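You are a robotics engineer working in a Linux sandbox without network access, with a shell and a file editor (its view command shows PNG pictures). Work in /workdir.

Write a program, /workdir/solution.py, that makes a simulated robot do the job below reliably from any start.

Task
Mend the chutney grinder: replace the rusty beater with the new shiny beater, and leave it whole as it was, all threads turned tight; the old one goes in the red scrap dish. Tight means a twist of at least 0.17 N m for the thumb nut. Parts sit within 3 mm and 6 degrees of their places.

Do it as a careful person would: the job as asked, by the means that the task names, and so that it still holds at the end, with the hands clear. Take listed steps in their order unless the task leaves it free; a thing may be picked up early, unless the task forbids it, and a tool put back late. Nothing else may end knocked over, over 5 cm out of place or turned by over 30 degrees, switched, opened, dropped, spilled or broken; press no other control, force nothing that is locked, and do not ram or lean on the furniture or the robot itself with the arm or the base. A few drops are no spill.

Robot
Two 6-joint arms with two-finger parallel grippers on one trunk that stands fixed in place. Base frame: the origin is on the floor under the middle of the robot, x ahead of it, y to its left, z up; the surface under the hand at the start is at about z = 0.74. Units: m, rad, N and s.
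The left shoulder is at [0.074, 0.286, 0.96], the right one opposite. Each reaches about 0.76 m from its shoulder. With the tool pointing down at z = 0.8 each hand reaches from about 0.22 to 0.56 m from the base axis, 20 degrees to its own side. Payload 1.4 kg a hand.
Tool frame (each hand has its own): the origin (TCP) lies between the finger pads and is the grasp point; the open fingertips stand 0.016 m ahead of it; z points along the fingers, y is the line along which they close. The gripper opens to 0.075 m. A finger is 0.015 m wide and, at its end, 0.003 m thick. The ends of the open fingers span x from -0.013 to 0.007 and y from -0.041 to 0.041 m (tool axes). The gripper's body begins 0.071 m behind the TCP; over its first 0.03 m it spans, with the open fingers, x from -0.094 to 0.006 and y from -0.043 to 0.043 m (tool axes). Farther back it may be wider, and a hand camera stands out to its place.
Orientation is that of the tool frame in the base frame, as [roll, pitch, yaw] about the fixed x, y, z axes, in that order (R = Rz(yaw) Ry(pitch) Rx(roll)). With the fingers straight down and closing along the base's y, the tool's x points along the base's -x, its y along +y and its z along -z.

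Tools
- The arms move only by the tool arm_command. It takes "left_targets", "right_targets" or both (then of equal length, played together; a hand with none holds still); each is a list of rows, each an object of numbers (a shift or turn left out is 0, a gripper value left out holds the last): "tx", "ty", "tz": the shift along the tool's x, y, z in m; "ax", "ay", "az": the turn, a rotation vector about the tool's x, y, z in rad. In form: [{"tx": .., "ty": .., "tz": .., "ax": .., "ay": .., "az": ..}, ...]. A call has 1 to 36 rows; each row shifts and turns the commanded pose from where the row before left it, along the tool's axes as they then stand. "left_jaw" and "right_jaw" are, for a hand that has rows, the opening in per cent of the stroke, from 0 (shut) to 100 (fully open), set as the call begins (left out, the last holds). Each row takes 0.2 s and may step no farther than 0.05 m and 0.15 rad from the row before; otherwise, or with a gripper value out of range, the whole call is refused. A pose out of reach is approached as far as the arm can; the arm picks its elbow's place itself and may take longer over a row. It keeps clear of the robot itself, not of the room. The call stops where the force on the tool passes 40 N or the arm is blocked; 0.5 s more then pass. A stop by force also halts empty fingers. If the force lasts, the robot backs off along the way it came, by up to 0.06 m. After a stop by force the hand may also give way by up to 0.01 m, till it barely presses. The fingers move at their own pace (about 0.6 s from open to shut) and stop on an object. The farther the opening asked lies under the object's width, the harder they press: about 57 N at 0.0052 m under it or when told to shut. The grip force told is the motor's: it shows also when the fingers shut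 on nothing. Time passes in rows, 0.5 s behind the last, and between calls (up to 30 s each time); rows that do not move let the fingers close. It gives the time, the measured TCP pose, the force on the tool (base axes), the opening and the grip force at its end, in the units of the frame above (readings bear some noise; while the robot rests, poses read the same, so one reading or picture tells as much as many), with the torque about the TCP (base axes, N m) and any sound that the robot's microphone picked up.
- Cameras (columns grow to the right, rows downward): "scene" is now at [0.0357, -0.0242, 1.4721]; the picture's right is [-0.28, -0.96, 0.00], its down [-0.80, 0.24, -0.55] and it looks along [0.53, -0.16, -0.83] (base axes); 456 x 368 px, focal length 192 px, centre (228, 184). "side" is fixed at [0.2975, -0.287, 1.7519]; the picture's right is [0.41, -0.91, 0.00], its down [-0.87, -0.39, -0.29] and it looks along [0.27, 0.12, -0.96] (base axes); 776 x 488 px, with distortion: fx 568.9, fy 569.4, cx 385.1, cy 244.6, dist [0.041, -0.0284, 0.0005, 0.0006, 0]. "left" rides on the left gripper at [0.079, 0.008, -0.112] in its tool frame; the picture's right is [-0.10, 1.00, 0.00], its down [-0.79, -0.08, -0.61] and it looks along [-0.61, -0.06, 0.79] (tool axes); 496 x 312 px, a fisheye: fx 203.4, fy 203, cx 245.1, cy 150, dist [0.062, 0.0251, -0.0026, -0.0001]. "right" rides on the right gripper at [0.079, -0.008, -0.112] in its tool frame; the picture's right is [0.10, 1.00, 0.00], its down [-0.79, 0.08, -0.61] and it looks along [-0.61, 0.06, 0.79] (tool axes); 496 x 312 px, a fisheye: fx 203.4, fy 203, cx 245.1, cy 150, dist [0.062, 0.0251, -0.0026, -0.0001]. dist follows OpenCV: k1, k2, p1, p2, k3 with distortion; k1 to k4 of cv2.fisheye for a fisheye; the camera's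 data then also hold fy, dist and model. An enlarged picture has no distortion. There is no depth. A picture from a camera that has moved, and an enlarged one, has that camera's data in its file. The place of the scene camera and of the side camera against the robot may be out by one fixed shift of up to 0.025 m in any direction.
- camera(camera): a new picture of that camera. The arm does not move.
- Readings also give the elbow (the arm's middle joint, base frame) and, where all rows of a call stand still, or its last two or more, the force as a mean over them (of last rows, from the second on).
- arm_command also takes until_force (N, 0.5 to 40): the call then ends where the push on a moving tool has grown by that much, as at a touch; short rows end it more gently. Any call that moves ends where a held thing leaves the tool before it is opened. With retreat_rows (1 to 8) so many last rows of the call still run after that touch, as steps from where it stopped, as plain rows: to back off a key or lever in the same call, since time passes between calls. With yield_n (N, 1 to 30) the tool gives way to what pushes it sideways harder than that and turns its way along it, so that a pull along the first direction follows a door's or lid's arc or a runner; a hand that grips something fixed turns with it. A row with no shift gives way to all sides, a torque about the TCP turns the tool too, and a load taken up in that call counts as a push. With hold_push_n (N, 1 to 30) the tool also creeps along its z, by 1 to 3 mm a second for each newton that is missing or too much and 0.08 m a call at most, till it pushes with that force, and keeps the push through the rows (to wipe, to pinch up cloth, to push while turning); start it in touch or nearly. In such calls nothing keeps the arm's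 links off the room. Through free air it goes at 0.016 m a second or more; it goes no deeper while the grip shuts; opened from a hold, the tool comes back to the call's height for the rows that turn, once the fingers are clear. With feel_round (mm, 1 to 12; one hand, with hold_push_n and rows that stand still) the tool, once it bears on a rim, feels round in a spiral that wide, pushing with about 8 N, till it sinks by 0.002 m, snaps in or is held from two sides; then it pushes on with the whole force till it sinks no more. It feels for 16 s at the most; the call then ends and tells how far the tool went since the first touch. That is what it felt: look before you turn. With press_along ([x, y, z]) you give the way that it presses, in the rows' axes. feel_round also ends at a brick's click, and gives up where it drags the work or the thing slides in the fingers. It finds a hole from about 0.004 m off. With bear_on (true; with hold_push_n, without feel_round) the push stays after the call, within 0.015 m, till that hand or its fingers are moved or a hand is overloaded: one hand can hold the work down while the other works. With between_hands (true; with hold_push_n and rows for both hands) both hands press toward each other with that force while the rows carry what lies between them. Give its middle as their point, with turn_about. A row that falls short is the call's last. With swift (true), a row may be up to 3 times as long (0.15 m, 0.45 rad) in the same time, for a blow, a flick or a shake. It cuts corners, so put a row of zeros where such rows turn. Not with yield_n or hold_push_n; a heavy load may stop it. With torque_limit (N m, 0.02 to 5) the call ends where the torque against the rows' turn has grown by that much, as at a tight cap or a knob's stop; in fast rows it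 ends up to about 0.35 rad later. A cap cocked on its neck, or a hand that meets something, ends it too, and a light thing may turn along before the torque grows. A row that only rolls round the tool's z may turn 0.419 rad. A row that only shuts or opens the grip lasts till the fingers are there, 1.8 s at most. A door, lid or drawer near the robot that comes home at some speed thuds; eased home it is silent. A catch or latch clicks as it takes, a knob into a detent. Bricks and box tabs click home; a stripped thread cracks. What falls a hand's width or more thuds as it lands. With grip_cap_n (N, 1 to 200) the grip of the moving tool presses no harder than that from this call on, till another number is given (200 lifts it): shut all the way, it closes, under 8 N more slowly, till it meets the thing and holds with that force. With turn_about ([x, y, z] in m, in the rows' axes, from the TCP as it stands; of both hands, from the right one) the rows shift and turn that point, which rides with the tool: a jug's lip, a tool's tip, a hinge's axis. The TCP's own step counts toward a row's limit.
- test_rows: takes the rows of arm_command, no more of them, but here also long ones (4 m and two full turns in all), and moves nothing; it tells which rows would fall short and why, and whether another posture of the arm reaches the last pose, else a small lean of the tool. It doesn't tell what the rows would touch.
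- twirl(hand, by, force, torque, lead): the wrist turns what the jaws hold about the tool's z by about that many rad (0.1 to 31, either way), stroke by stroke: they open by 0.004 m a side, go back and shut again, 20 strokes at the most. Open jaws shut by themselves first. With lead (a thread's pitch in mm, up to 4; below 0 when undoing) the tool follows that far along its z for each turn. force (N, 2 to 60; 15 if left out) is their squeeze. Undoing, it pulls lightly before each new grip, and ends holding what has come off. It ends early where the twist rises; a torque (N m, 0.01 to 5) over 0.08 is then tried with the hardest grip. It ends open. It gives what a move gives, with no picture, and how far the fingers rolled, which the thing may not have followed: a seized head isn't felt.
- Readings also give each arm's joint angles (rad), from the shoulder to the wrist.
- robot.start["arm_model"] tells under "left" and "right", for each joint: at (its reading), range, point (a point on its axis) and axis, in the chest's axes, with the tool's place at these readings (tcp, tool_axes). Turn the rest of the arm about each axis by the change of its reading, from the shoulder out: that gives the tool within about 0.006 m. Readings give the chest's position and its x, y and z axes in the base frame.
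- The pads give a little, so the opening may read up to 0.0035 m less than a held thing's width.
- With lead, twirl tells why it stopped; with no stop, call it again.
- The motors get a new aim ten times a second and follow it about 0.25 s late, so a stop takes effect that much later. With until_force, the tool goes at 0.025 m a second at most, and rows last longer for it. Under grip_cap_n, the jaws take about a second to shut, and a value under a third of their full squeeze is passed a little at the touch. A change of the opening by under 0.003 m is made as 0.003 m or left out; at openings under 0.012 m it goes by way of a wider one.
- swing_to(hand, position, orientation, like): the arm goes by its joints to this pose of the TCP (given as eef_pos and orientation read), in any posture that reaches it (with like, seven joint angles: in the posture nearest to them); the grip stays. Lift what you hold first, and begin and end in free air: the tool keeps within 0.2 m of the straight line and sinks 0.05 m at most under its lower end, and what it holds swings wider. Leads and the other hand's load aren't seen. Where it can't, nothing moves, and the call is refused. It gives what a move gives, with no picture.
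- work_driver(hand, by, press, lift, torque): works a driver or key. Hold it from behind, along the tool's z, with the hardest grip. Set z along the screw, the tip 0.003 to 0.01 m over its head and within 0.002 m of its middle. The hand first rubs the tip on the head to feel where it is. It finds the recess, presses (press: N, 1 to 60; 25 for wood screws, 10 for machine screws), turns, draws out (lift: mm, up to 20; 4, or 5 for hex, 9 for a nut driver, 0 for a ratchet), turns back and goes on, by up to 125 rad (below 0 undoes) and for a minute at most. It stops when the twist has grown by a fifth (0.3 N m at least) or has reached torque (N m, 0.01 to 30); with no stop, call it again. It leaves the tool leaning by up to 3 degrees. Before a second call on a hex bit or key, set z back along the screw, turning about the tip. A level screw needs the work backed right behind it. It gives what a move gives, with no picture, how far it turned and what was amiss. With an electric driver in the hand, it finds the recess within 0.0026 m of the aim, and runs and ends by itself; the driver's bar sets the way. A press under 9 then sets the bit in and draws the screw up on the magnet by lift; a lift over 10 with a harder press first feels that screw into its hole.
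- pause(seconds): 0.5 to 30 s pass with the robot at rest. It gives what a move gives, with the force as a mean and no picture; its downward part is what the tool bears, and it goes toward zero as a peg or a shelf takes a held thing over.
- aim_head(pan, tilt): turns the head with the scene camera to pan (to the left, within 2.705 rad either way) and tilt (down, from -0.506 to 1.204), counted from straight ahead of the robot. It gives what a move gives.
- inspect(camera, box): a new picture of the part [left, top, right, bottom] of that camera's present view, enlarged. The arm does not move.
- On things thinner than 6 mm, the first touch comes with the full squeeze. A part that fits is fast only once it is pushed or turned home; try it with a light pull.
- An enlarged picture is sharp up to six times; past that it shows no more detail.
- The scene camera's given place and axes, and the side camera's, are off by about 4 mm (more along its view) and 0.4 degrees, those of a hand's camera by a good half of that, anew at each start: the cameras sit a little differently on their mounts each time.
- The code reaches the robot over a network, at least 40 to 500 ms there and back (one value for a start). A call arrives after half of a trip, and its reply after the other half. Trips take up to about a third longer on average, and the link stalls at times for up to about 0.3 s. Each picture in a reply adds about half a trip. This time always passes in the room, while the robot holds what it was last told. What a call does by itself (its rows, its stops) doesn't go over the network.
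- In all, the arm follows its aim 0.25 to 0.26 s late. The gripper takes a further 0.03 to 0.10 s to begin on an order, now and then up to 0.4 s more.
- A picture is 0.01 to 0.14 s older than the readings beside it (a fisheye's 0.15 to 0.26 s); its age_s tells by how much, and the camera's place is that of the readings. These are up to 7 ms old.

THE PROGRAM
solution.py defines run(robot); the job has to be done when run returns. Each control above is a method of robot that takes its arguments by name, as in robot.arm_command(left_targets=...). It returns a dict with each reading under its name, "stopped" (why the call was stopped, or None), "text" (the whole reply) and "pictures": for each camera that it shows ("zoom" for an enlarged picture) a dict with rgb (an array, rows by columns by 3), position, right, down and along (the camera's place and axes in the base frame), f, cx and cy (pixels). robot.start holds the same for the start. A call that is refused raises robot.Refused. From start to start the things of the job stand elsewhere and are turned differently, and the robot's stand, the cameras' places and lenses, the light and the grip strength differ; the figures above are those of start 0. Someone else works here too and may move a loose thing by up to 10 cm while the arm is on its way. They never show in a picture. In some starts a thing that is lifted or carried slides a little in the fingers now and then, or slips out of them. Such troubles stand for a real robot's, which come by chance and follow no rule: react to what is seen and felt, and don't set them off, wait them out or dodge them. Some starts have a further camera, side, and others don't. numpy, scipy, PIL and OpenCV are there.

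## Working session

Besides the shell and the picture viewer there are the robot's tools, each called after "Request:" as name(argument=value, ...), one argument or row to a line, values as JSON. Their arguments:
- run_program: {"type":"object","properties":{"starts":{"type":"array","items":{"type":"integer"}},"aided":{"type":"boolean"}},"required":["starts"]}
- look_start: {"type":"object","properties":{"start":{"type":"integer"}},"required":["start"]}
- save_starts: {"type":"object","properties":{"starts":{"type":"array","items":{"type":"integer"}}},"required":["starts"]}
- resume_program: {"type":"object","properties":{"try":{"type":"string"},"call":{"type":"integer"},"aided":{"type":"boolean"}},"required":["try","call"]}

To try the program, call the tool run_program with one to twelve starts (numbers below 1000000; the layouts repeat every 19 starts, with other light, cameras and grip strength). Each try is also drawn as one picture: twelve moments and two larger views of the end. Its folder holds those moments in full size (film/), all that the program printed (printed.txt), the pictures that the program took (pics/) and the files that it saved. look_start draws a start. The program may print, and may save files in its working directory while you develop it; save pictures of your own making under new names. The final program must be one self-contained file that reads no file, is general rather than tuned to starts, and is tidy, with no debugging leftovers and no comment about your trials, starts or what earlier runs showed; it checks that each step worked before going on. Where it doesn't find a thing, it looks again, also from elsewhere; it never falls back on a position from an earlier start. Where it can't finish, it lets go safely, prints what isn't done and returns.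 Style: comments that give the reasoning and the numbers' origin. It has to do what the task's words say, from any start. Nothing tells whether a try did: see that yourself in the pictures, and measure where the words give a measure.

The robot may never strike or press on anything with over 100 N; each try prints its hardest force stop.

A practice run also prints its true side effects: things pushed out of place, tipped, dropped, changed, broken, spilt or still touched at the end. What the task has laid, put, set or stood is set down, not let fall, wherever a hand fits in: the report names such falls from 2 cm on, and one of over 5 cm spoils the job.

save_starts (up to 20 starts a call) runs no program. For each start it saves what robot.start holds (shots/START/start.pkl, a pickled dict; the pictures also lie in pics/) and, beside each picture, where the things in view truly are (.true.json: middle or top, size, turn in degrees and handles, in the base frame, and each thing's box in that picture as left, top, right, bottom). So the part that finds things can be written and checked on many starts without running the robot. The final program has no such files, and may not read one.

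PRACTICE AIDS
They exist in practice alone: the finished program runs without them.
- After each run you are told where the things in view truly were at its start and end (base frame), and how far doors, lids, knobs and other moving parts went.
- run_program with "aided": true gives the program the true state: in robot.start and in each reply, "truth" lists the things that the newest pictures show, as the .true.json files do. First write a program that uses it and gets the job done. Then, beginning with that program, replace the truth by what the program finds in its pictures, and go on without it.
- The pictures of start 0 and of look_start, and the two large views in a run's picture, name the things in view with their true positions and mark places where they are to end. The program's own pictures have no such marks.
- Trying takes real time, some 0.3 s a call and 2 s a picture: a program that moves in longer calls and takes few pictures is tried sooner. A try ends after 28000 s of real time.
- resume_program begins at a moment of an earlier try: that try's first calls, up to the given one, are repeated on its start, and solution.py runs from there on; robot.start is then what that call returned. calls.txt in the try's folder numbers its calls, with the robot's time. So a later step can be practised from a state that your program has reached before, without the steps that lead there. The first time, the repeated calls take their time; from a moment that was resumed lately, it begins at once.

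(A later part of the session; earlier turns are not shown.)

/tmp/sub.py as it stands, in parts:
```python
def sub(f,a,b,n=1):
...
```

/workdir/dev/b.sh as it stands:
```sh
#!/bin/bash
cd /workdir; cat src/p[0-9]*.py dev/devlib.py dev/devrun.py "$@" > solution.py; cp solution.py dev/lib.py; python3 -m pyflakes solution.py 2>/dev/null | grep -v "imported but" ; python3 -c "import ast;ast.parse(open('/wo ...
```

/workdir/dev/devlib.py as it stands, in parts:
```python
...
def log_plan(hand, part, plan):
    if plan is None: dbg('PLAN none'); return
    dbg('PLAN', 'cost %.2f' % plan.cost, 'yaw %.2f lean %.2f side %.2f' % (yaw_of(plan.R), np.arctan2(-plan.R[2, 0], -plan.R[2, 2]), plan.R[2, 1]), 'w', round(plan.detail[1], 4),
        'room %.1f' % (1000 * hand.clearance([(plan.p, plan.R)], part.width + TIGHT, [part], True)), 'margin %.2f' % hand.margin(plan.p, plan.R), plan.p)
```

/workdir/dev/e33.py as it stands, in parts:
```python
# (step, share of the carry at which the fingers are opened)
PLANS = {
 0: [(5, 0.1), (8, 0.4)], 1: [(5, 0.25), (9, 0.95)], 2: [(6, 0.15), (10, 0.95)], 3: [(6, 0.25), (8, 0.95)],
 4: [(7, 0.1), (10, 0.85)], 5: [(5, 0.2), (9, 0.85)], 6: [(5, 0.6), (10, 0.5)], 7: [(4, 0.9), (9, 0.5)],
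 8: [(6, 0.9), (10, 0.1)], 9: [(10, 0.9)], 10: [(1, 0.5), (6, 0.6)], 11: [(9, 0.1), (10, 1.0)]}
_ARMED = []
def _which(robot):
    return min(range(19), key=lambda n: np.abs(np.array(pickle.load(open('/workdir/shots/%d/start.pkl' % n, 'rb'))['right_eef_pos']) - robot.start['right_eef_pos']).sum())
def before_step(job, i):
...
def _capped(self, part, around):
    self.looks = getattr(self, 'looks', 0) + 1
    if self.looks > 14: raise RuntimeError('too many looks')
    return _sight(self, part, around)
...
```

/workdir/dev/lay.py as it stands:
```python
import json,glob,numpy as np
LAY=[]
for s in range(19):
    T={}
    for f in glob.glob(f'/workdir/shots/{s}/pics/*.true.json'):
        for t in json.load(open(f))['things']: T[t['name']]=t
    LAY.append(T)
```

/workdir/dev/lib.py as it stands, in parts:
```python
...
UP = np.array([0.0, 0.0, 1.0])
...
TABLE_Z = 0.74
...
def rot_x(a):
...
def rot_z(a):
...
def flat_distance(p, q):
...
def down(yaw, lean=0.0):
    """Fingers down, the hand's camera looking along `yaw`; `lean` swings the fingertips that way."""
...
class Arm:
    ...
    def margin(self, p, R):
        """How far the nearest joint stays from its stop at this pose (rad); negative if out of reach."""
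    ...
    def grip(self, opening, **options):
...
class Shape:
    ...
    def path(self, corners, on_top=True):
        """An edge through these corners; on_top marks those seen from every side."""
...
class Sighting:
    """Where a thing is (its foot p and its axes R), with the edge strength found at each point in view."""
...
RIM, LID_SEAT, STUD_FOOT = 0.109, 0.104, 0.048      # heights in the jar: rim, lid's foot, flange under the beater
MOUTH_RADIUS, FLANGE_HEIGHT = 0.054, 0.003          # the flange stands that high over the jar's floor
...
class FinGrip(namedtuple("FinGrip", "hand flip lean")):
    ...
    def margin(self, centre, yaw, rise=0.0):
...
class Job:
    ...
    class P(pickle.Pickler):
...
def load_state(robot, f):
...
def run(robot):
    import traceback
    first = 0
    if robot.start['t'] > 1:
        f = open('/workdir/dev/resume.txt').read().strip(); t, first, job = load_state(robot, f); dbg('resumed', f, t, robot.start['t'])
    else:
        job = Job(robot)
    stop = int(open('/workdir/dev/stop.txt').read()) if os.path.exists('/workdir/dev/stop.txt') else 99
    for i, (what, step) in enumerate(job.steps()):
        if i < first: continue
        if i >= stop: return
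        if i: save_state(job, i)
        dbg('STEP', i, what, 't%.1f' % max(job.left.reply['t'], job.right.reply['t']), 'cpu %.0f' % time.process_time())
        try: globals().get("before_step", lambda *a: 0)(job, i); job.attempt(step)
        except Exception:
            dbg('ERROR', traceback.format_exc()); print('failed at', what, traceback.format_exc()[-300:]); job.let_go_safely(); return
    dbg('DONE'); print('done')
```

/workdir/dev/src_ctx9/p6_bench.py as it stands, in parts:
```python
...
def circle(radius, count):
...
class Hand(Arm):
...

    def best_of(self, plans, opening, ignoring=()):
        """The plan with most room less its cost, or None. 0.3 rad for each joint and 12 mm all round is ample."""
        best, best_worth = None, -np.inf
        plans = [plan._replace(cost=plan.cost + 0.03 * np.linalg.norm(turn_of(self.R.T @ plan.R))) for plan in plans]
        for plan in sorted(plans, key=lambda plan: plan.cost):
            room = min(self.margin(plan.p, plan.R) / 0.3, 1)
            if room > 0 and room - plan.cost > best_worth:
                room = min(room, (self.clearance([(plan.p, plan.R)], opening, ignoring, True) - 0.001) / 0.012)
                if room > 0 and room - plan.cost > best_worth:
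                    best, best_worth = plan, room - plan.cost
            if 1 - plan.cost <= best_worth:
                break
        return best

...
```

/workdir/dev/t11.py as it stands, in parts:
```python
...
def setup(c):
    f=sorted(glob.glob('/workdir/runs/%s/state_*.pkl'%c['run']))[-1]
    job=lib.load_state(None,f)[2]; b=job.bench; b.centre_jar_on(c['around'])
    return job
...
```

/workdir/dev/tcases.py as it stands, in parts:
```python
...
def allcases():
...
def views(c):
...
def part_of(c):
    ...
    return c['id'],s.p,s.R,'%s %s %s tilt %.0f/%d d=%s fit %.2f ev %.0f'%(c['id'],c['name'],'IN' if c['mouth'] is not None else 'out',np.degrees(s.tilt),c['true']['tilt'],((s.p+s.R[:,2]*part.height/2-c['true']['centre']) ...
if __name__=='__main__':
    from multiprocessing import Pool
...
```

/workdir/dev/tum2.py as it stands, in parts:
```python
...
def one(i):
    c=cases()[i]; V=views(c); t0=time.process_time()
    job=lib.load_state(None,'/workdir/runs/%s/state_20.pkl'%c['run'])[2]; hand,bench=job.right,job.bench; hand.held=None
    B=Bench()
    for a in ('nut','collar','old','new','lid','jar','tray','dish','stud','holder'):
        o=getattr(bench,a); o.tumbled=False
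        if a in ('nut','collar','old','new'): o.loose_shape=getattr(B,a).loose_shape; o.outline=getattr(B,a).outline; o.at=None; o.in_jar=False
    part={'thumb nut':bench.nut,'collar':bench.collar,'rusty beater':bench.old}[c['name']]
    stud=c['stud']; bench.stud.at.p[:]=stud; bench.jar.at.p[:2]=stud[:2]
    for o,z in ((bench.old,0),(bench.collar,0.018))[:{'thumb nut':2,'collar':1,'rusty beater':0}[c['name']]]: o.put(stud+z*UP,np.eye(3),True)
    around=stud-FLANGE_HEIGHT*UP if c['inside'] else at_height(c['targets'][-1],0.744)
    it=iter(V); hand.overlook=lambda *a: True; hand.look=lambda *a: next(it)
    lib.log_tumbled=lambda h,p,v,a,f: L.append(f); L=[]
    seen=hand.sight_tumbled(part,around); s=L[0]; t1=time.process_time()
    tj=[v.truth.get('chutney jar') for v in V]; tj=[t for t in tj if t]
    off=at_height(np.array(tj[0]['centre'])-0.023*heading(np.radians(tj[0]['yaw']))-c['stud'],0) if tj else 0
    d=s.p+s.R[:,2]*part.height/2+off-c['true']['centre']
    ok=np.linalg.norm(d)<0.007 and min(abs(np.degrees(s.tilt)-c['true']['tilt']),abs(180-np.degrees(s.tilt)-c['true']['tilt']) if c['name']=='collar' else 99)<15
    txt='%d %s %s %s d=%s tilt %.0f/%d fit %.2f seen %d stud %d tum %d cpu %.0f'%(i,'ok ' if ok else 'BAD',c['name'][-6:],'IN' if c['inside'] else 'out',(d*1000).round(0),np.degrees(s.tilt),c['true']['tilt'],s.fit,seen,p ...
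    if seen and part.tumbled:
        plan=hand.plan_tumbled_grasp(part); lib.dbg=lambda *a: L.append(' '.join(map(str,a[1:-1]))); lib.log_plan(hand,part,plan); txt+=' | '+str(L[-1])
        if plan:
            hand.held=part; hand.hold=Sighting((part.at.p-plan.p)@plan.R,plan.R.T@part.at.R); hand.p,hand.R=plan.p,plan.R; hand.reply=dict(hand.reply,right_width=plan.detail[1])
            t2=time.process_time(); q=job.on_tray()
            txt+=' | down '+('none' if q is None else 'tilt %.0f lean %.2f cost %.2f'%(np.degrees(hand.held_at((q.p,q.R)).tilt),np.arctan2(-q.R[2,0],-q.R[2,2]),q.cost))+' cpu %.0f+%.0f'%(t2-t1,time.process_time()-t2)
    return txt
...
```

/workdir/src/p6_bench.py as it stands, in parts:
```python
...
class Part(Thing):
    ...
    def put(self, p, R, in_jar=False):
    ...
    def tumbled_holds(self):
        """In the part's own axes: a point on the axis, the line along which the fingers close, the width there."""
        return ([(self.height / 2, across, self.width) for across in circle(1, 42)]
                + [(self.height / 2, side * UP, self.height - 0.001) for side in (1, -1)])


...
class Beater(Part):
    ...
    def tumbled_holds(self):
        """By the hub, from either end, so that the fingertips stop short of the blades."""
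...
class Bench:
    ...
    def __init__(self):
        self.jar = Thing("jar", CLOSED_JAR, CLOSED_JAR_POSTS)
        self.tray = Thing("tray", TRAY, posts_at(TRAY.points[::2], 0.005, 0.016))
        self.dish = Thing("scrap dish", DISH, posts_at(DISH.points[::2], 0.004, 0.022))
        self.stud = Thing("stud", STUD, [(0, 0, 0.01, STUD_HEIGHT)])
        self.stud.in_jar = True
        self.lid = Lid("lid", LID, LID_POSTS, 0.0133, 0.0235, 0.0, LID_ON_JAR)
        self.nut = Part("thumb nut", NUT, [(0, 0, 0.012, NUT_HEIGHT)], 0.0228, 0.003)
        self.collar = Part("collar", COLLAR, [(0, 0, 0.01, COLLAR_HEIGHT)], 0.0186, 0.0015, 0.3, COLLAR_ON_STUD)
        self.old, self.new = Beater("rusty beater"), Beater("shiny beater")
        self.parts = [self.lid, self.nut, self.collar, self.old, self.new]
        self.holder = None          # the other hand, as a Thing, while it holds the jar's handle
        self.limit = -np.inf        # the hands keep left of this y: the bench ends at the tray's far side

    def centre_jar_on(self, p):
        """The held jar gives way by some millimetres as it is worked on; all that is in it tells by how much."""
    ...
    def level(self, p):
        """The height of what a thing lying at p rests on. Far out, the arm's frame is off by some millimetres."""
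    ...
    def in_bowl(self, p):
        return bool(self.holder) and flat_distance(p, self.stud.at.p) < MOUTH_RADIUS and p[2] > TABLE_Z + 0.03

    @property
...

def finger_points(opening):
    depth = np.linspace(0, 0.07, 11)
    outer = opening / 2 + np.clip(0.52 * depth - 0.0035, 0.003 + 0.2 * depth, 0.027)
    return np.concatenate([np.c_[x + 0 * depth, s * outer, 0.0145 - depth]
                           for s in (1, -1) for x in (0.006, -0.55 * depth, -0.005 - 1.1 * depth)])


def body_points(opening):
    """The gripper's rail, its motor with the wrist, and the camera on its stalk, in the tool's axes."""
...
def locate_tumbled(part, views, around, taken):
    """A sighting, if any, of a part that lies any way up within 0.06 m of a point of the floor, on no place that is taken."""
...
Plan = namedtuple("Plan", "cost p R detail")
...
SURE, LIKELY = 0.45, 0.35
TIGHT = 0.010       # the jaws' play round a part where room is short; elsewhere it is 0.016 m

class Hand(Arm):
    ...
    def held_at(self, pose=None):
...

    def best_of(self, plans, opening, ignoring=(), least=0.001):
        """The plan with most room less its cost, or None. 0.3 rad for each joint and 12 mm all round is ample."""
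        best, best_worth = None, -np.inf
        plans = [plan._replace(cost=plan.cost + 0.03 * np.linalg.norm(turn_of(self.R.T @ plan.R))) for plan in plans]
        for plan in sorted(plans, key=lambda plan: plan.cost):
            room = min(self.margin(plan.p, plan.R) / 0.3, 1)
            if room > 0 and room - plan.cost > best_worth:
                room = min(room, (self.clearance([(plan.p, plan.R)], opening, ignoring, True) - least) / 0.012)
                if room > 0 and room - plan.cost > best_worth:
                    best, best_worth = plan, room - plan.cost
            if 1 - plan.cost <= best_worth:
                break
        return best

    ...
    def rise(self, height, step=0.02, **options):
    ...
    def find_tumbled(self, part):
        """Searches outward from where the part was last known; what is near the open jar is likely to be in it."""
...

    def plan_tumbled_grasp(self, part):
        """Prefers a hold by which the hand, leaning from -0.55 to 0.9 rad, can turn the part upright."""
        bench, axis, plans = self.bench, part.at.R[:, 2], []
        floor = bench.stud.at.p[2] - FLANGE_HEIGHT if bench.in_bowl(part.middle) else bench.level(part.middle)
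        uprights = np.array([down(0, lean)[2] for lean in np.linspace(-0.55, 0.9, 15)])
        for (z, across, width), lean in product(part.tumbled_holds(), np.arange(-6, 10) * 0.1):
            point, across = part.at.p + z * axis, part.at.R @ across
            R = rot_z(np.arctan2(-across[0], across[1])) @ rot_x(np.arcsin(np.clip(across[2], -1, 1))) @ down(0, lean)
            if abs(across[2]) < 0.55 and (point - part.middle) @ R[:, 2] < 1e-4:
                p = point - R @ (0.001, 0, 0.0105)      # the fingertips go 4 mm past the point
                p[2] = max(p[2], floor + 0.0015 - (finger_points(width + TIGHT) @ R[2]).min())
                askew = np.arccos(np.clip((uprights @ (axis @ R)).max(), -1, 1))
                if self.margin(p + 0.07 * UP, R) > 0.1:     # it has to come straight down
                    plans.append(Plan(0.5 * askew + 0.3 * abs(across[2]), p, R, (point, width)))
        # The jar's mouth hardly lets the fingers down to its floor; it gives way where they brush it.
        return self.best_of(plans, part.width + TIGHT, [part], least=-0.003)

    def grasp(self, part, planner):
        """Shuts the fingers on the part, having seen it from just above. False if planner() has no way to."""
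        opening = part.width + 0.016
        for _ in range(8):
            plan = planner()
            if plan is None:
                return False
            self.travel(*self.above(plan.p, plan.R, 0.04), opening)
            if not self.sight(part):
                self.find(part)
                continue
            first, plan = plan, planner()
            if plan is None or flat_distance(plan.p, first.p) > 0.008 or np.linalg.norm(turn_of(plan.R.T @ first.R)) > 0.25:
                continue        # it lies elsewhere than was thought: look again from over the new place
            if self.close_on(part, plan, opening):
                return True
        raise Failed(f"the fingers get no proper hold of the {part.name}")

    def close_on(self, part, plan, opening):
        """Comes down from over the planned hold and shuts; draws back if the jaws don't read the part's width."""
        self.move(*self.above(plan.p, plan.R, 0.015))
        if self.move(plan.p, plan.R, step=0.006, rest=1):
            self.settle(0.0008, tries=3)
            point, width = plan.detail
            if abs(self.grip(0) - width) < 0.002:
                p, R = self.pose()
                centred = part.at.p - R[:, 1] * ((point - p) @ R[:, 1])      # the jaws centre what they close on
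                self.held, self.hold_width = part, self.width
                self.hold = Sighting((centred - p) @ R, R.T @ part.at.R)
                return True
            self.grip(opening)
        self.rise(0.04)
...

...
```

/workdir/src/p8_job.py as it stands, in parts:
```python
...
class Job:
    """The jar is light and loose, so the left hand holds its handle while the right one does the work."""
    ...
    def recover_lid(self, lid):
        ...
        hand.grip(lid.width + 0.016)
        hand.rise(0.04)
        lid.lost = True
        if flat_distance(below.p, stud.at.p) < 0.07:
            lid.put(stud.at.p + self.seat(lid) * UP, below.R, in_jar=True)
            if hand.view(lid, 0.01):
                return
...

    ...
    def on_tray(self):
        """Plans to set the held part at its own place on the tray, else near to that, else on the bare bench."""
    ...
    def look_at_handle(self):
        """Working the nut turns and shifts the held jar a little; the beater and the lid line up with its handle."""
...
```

```bash
cd /workdir && python3 - <<'E'
import sys; sys.path.insert(0,'dev')
from sub import sub
s=open('src/p6_bench.py').read()
a=s.index('    def plan_tumbled_grasp'); b=s.index('    def grasp(self, part, planner)')
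s=s[:a]+'''    def plan_tumbled_grasp(self, part):
        """On the bench, prefers a hold by which the hand, leaning from -0.55 to 0.9 rad, can turn the part upright.

        The jar's mouth hardly lets the fingers down to its floor, so there the hold with most room is best.
        """
        bench, axis, in_bowl, plans = self.bench, part.at.R[:, 2], self.bench.in_bowl(part.middle), []
        uprights = np.array([down(0, lean)[2] for lean in np.linspace(-0.55, 0.9, 15)])
        # The fingertips go 4 mm past the point; for a part that lies between the blades, they stop over those.
        past = -0.002 if in_bowl and not isinstance(part, Beater) else 0.004
        for (z, across, width), lean in product(part.tumbled_holds(), np.arange(-6, 10) * 0.1):
            point, across = part.at.p + z * axis, part.at.R @ across
            R = rot_z(np.arctan2(-across[0], across[1])) @ rot_x(np.arcsin(np.clip(across[2], -1, 1))) @ down(0, lean)
            p, fingers = point - R @ (0.001, 0, 0.0145 - past), finger_points(width + TIGHT, 36) @ R.T
            p[2] = max(p[2], bench.floor_under(part.middle) + 0.0015 - fingers[:, 2].min())
            cost = 0.5 * np.arccos(np.clip((uprights @ (axis @ R)).max(), -1, 1)) + 0.3 * abs(across[2])
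            pinch = bench.pinch(p + np.r_[fingers, body_points(width + TIGHT) @ R.T]) if in_bowl else 0
            # The held jar gives way by 5 mm to some 15 N. The hand has to be able to come straight down.
            if abs(across[2]) < 0.55 and (point - part.middle) @ R[:, 2] < 1e-4 and pinch < 0.005:
                if self.margin(p + 0.07 * UP, R) > 0.1:
                    plans.append(Plan(0.2 * cost + 200 * pinch if in_bowl else cost, p, R, (point, width)))
        return self.best_of(plans, part.width + TIGHT, [part] + [bench.jar] * in_bowl)

'''+s[b:]
open('src/p6_bench.py','w').write(s)
sub('p6_bench.py','''def finger_points(opening):
    depth = np.linspace(0, 0.07, 11)''','''def finger_points(opening, count=11):
    depth = np.linspace(0, 0.07, count)''')
sub('p6_bench.py','''        return bool(self.holder) and flat_distance(p, self.stud.at.p) < MOUTH_RADIUS and p[2] > TABLE_Z + 0.03
''','''        return bool(self.holder and flat_distance(p, self.stud.at.p) < MOUTH_RADIUS and p[2] > TABLE_Z + 0.03)

    def floor_under(self, p):
        return self.stud.at.p[2] - FLANGE_HEIGHT if self.in_bowl(p) else self.level(p)

    def pinch(self, points):
        """How far the points that are under the jar's rim reach into its wall; 6 mm of room is ample."""
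        x, y, z = (points - self.jar.at.p).T
        return np.max(np.hypot(x, y) - MOUTH_RADIUS, where=z < RIM + 0.002, initial=-0.006)
''')
sub('p6_bench.py','''        return ([(self.height / 2, across, self.width) for across in circle(1, 42)]
                + [(self.height / 2, side * UP, self.height - 0.001) for side in (1, -1)])
''','''        return [(self.height / 2, across, np.ptp(self.outline @ across) - 0.001)
                for across in np.r_[circle(1, 42), [UP, -UP], circle(1, 42) @ self.at.R]]
''')
sub('p6_bench.py','''    def best_of(self, plans, opening, ignoring=(), least=0.001):''','''    def best_of(self, plans, opening, ignoring=()):''')
sub('p6_bench.py','ignoring, True) - least) / 0.012)','ignoring, True) - 0.001) / 0.012)')
sub('p6_bench.py','TIGHT = 0.010 ','TIGHT = 0.008 ')
sub('p6_bench.py','''            if abs(self.grip(0) - width) < 0.002:
''','''            # A fallen part may be met by its corners, and turn square as the jaws shut.
            if (0.6 * width if part.tumbled else width - 0.002) < self.grip(0) < width + 0.002:
''')
sub('p8_job.py','''            hand.rise(0.04)
            hand.find_tumbled(part)
''','''            hand.rise(0.04)
            if stirred:
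                self.look_at_handle()
            hand.find_tumbled(part)
''')
s=open('dev/e33.py').read()
a=s.index('PLANS = {'); b=s.index('_ARMED = []')
s=s[:a]+'''PLANS = {
 0: [(5, 0.1)], 1: [(5, 0.25)], 2: [(10, 0.95)], 3: [(6, 0.25)],
 4: [(10, 0.85)], 5: [(5, 0.2)], 6: [(6, 0.2)], 7: [(5, 0.15)],
 8: [(9, 0.9)], 9: [(10, 0.9)], 10: [(5, 0.2)], 11: [(6, 0.2)]}
_steps = Job.steps
Job.steps = lambda self: _steps(self)[:8 if max(dict(PLANS[_which(self.right.robot) % 12])) < 8 else 12]
'''+s[b:]
s=s.replace('self.looks > 14','self.looks > 9')
open('dev/e34.py','w').write(s)
s=open('dev/devlib.py').read()
s=s.replace("""'margin %.2f' % hand.margin(plan.p, plan.R), plan.p)""","""'margin %.2f' % hand.margin(plan.p, plan.R), plan.p, 'pinch %.1f' % (1000 * hand.bench.pinch(plan.p + finger_points(plan.detail[1] + TIGHT, 36) @ plan.R.T)))""")
open('dev/devlib.py','w').write(s)
E
dev/b.sh; cd dev; cat > t12.py <<'E'
from tcases import *
import time
def one(c):
    f=sorted(glob.glob('/workdir/runs/%s/state_*.pkl'%c['run']))[-1]
    job=lib.load_state(None,f)[2]; bench,hand=job.bench,job.right; hand.held=None
    if c['mouth'] is not None: bench.centre_jar_on(c['around'])
    part={'thumb nut':bench.nut,'collar':bench.collar,'rusty beater':bench.old,'shiny beater':bench.new}[c['name']]; part.outline=part_of(c).outline
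    if 'R' in c and np.linalg.norm(c['p']-c['around'])>1e-6: s=Sighting(c['p'],c['R'])
    else: s=locate_tumbled(part_of(c),views(c),c['around'],[c['around']+z*UP for z in (0.012,0.026)])
    if s is None: return c['id']+' none'
    part.put(s.p,s.R); part.tumbled=True; L=[]; lib.dbg=lambda *a: L.append(' '.join(map(str,a))); t=time.process_time()
    plan=hand.plan_tumbled_grasp(part); lib.log_plan(hand,part,plan); txt='%s %s tilt %.0f %s'%(c['id'],c['name'],np.degrees(s.tilt),L[-1])
    if plan:
        hand.held=part; hand.hold=Sighting((part.at.p-plan.p)@plan.R,plan.R.T@part.at.R); hand.p,hand.R=plan.p,plan.R; hand.reply=dict(hand.reply,right_width=plan.detail[1])
        q=job.on_tray(); txt+=' | down '+('none' if q is None else 'tilt %.0f lean %.2f cost %.2f'%(np.degrees(hand.held_at((q.p,q.R)).tilt),np.arctan2(-q.R[2,0],-q.R[2,2]),q.cost))
    return txt+' cpu %.0f'%(time.process_time()-t)
if __name__=='__main__':
    from multiprocessing import Pool
    C=[c for c in allcases() if c['id'] in sys.argv[1:]]
    with Pool(2) as P:
        for r in P.imap(one,C): print(r,flush=True)
E
python3 t12.py 55.0:40 55.1:40 55.2:67 55.3:47 55.4:71 55.5:40 55.9:58 55.11:69 55.4:48 53.4:64 53.10:43 53.5:52; for s in 6 7 8 10; do grep -E "^(TUM|PLAN|NOTE DROP)" ../runs/055_start$s/out.txt | cut -c1-150; done
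```

```text
53.10:43 shiny beater tilt 14 PLAN cost 0.04 yaw -0.05 lean 0.10 side -0.00 w 0.0169 room 20.1 margin 0.37 [ 0.5499 -0.261   0.7645] pinch 252.0 | down tilt 2 lean 0.30 cost 0.09 cpu 1
53.4:64 rusty beater tilt 17 PLAN cost -0.89 yaw -0.26 lean 0.50 side -0.04 w 0.0169 room 4.5 margin 1.06 [ 0.4204 -0.0948  0.8115] pinch -4.6 | down tilt 3 lean 0.15 cost 0.13 cpu 0
53.5:52 rusty beater tilt 2 PLAN cost 0.02 yaw 0.51 lean 0.50 side -0.03 w 0.0169 room 24.2 margin 0.31 [ 0.6227 -0.3077  0.7714] pinch 296.3 | down tilt 2 lean 0.45 cost 0.09 cpu 0
55.0:40 thumb nut tilt 91 PLAN cost 0.18 yaw 1.72 lean -0.00 side -0.00 w 0.0229 room -0.2 margin 0.53 [ 0.4212 -0.1168  0.8176] pinch 0.2 | down tilt 65 lean -0.45 cost 2.36 cpu 1
55.1:40 thumb nut tilt 179 PLAN cost 0.02 yaw 1.27 lean 0.10 side -0.00 w 0.0229 room 0.7 margin 0.73 [ 0.4051 -0.1134  0.8123] pinch -1.3 | down tilt 135 lean 0.90 cost 4.79 cpu 2
55.11:69 thumb nut tilt 89 PLAN cost -0.37 yaw 0.37 lean 0.10 side -0.00 w 0.0265 room 4.2 margin 0.73 [ 0.3923 -0.0954  0.8163] pinch -2.5 | down tilt 71 lean -0.45 cost 2.50 cpu 2
55.2:67 thumb nut tilt 90 PLAN cost 0.52 yaw 0.52 lean -0.00 side -0.00 w 0.0242 room 0.3 margin 0.43 [ 0.4322 -0.0982  0.8189] pinch 1.9 | down tilt 83 lean -0.30 cost 2.92 cpu 1
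55.3:47 collar tilt 177 PLAN cost 0.66 yaw 1.57 lean -0.00 side 0.00 w 0.0191 room 0.2 margin 0.63 [ 0.4126 -0.1172  0.808 ] pinch 2.0 | down tilt 132 lean 0.90 cost 4.64 cpu 1
55.4:48 rusty beater tilt 19 PLAN cost -1.17 yaw -0.27 lean 0.50 side -0.10 w 0.0169 room 4.5 margin 0.98 [ 0.4187 -0.096   0.8124] pinch -6.0 | down tilt 2 lean 0.15 cost 0.08 cpu 0
55.4:71 thumb nut tilt 89 PLAN cost -0.00 yaw 0.07 lean -0.00 side -0.00 w 0.0266 room 1.3 margin 0.59 [ 0.3801 -0.0926  0.8182] pinch -0.6 | down tilt 61 lean 0.90 cost 2.23 cpu 1
55.5:40 thumb nut tilt 138 PLAN cost 0.70 yaw 1.57 lean -0.00 side 0.00 w 0.0264 room 0.6 margin 0.49 [ 0.4151 -0.1226  0.8187] pinch 2.3 | down tilt 115 lean -0.45 cost 4.05 cpu 1
55.9:58 thumb nut tilt 90 PLAN cost -0.55 yaw 1.27 lean 0.10 side 0.00 w 0.0237 room 3.9 margin 0.73 [ 0.409  -0.1065  0.8175] pinch -3.6 | down tilt 79 lean -0.45 cost 2.79 cpu 1
NOTE DROP thumb nut 0.6 [ 0.3898 -0.1751  0.8909] 0.09478002786006916
TUM thumb nut v40 out [ 0.3888 -0.177   0.7482] tilt 1 fit 0.83 true [0.391, -0.175, 0.749] 0 [-2. -2. -1.]
NOTE DROP thumb nut 0.5 [ 0.3763 -0.191   0.9009] 0.11478973270338626
TUM thumb nut v65 out [ 0.3786 -0.1889  0.7481] tilt 1 fit 0.84 true [0.381, -0.187, 0.749] 0 [-2. -2. -1.]
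NOTE DROP lid 0.9 [ 0.3847 -0.3242  0.8995] 0.23667654082480408
NOTE DROP collar 0.5 [ 0.3756 -0.1796  0.8996] 0.10178111056672286
TUM collar v57 out [ 0.3804 -0.1775  0.745 ] tilt 1 fit 0.90 true [0.383, -0.183, 0.745] 0 [-3.  5.  0.]
NOTE DROP collar 0.9 [ 0.3626 -0.237   0.8907] 0.15610940376897123
TUM collar v43 out [ 0.3671 -0.2381  0.7492] tilt 1 fit 0.87 true [0.369, -0.241, 0.749] 0 [-2.  3.  0.]
NOTE DROP thumb nut 0.1 [ 0.3114 -0.2619  0.9009] 0.20191621313606634
TUM thumb nut v63 out [ 0.3169 -0.2579  0.7524] tilt 1 fit 0.81 true [0.318, -0.261, 0.753] 0 [-1.  3. -1.]
NOTE DROP shiny beater 0.5 [ 0.549  -0.2608  0.7995] None
TUM shiny beater v27 out [ 0.5363 -0.2601  0.7533] tilt 18 fit 0.74 true [0.54, -0.264, 0.752] 18 [-4.  4.  1.]
PLAN cost 0.05 yaw -0.03 lean 0.10 side -0.01 w 0.0169 room 8.6 margin 0.50 [ 0.5371 -0.2599  0.7667]
TUM shiny beater v33 out [ 0.4331 -0.2718  0.751 ] tilt 1 fit 0.72 true [0.436, -0.274, 0.753] 0 [-3.  2. -2.]
NOTE DROP collar 0.6 [ 0.3778 -0.1854  0.8902] 0.10818711228318177
TUM collar v54 out [ 0.3779 -0.1866  0.7442] tilt 0 fit 0.83 true [0.381, -0.191, 0.745] 0 [-3.  4. -1.]
```

```bash
cd /workdir && ls dev | head -100 && cat dev/e34.py && wc -l src/*.py && timeout 500 python3 dev/mock.py 0 2>&1 | tail -20
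```

```text
__pycache__
b.sh
base.py
build.sh
cam.py
devlib.py
devrun.py
drops.py
dsheet.py
e1.py
e10.py
e11.py
e12.py
e2.py
e20.py
e21.py
e22.py
e3.py
e30.py
e31.py
e32.py
e33.py
e34.py
e4.py
e5.py
e6.py
e7.py
e8.py
e9.py
ends.py
feas.py
final.sh
final_a.py
final_b.py
fit.py
hooks.py
kin.py
lay.py
lib.py
mock.py
mont.py
o.sh
odd.py
ov.py
reg.py
resume.txt
rp.py
s.sh
sfm.py
sheet.py
slips.py
src_ctx10
src_ctx5
src_ctx6
src_ctx7
src_ctx8
src_ctx9
sub.py
sv.py
t10.py
t11.py
t12.py
t5.py
t6.py
t7.py
t8.py
t9.py
tcases.py
top.py
tt.py
tum.py
tum2.py
tum3.py
tum4.py
tv.py
unused.py
vm.py
x1.py

# (step, share of the carry at which the fingers are opened)
PLANS = {
 0: [(5, 0.1)], 1: [(5, 0.25)], 2: [(10, 0.95)], 3: [(6, 0.25)],
 4: [(10, 0.85)], 5: [(5, 0.2)], 6: [(6, 0.2)], 7: [(5, 0.15)],
 8: [(9, 0.9)], 9: [(10, 0.9)], 10: [(5, 0.2)], 11: [(6, 0.2)]}
_steps = Job.steps
Job.steps = lambda self: _steps(self)[:8 if max(dict(PLANS[_which(self.right.robot) % 12])) < 8 else 12]
_ARMED = []
def _which(robot):
    return min(range(19), key=lambda n: np.abs(np.array(pickle.load(open('/workdir/shots/%d/start.pkl' % n, 'rb'))['right_eef_pos']) - robot.start['right_eef_pos']).sum())
def before_step(job, i):
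    if not hasattr(job, 'drops'):
        job.drops = dict(PLANS[_which(job.right.robot) % 12]); dbg('NOTE plan', job.drops)
    _ARMED[:] = [job.drops[i]] if i in job.drops else []
_follow = Hand.follow
def _dropping(self, poses, **o):
    if _ARMED and self.held and not self.held.in_jar and flat_distance(self.p, poses[-1][0]) > 0.05:
        share = _ARMED.pop(); d = np.array([flat_distance(p, self.p) for p, _ in poses])
        n = int(np.argmax(d >= share * d[-1] - 1e-6)) + 1
        _follow(self, poses[:max(n - 1, 1)])
        dbg('NOTE DROP', self.held.name, share, self.p, self.bench.holder and flat_distance(self.p, self.bench.stud.at.p))
        held, self.held = self.held, None
        _follow(self, poses[n - 1:n], jaw=self.width + 0.012, rest=2)
        self.held = held
        self.grip(0)
        dbg('NOTE still held?', self.width)
    return _follow(self, poses, **o)
Hand.follow = _dropping
_sight = Hand.sight_tumbled
def _capped(self, part, around):
    self.looks = getattr(self, 'looks', 0) + 1
    if self.looks > 9: raise RuntimeError('too many looks')
    return _sight(self, part, around)
Hand.sight_tumbled = _capped
   193 src/p1_geom.py
   196 src/p2_calib.py
   233 src/p3_arm.py
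   257 src/p4_sight.py
    86 src/p5_shapes.py
   614 src/p6_bench.py
    40 src/p7_moves.py
   659 src/p8_job.py
    13 src/p9_run.py
  2291 total
0 |1 G[L0.50 r0.6 m0.33 c57] P[L0.50 r0.0 m1.08 c19] |2 jar:rf0.00 |3 vis:jar0.55 |4 G[L0.00 r-1.4 m0.42 c39] P[L0.00 r0.3 m0.59 c11] |5 P[L0.00 r0.0 m0.97 c17] |6 G[L0.30 r-0.8 m0.89 c9] P[L0.30 r0.0 m0.93 c19] |7 G[L0.38 r0.2 m1.16 c4] P[L0.60 r0.0 m0.31 c14 fall2] |8 G[L0.38 r0.0 m1.24 c23] room1.16/4 |9 G[L0.30 r0.8 m0.98 c15] room1.01/9 |10 G[L0.00 r0.4 m0.98 c15] room0.30/7 |11 |12 G[L0.00 r0.3 m0.59 c26] |13 jar:rf0.00 worst 0.14 0.10 t642 looks44 cpu4
```

```bash
cd /workdir && dev/b.sh dev/e34.py && wc -l solution.py
```

```text
2439 solution.py
```

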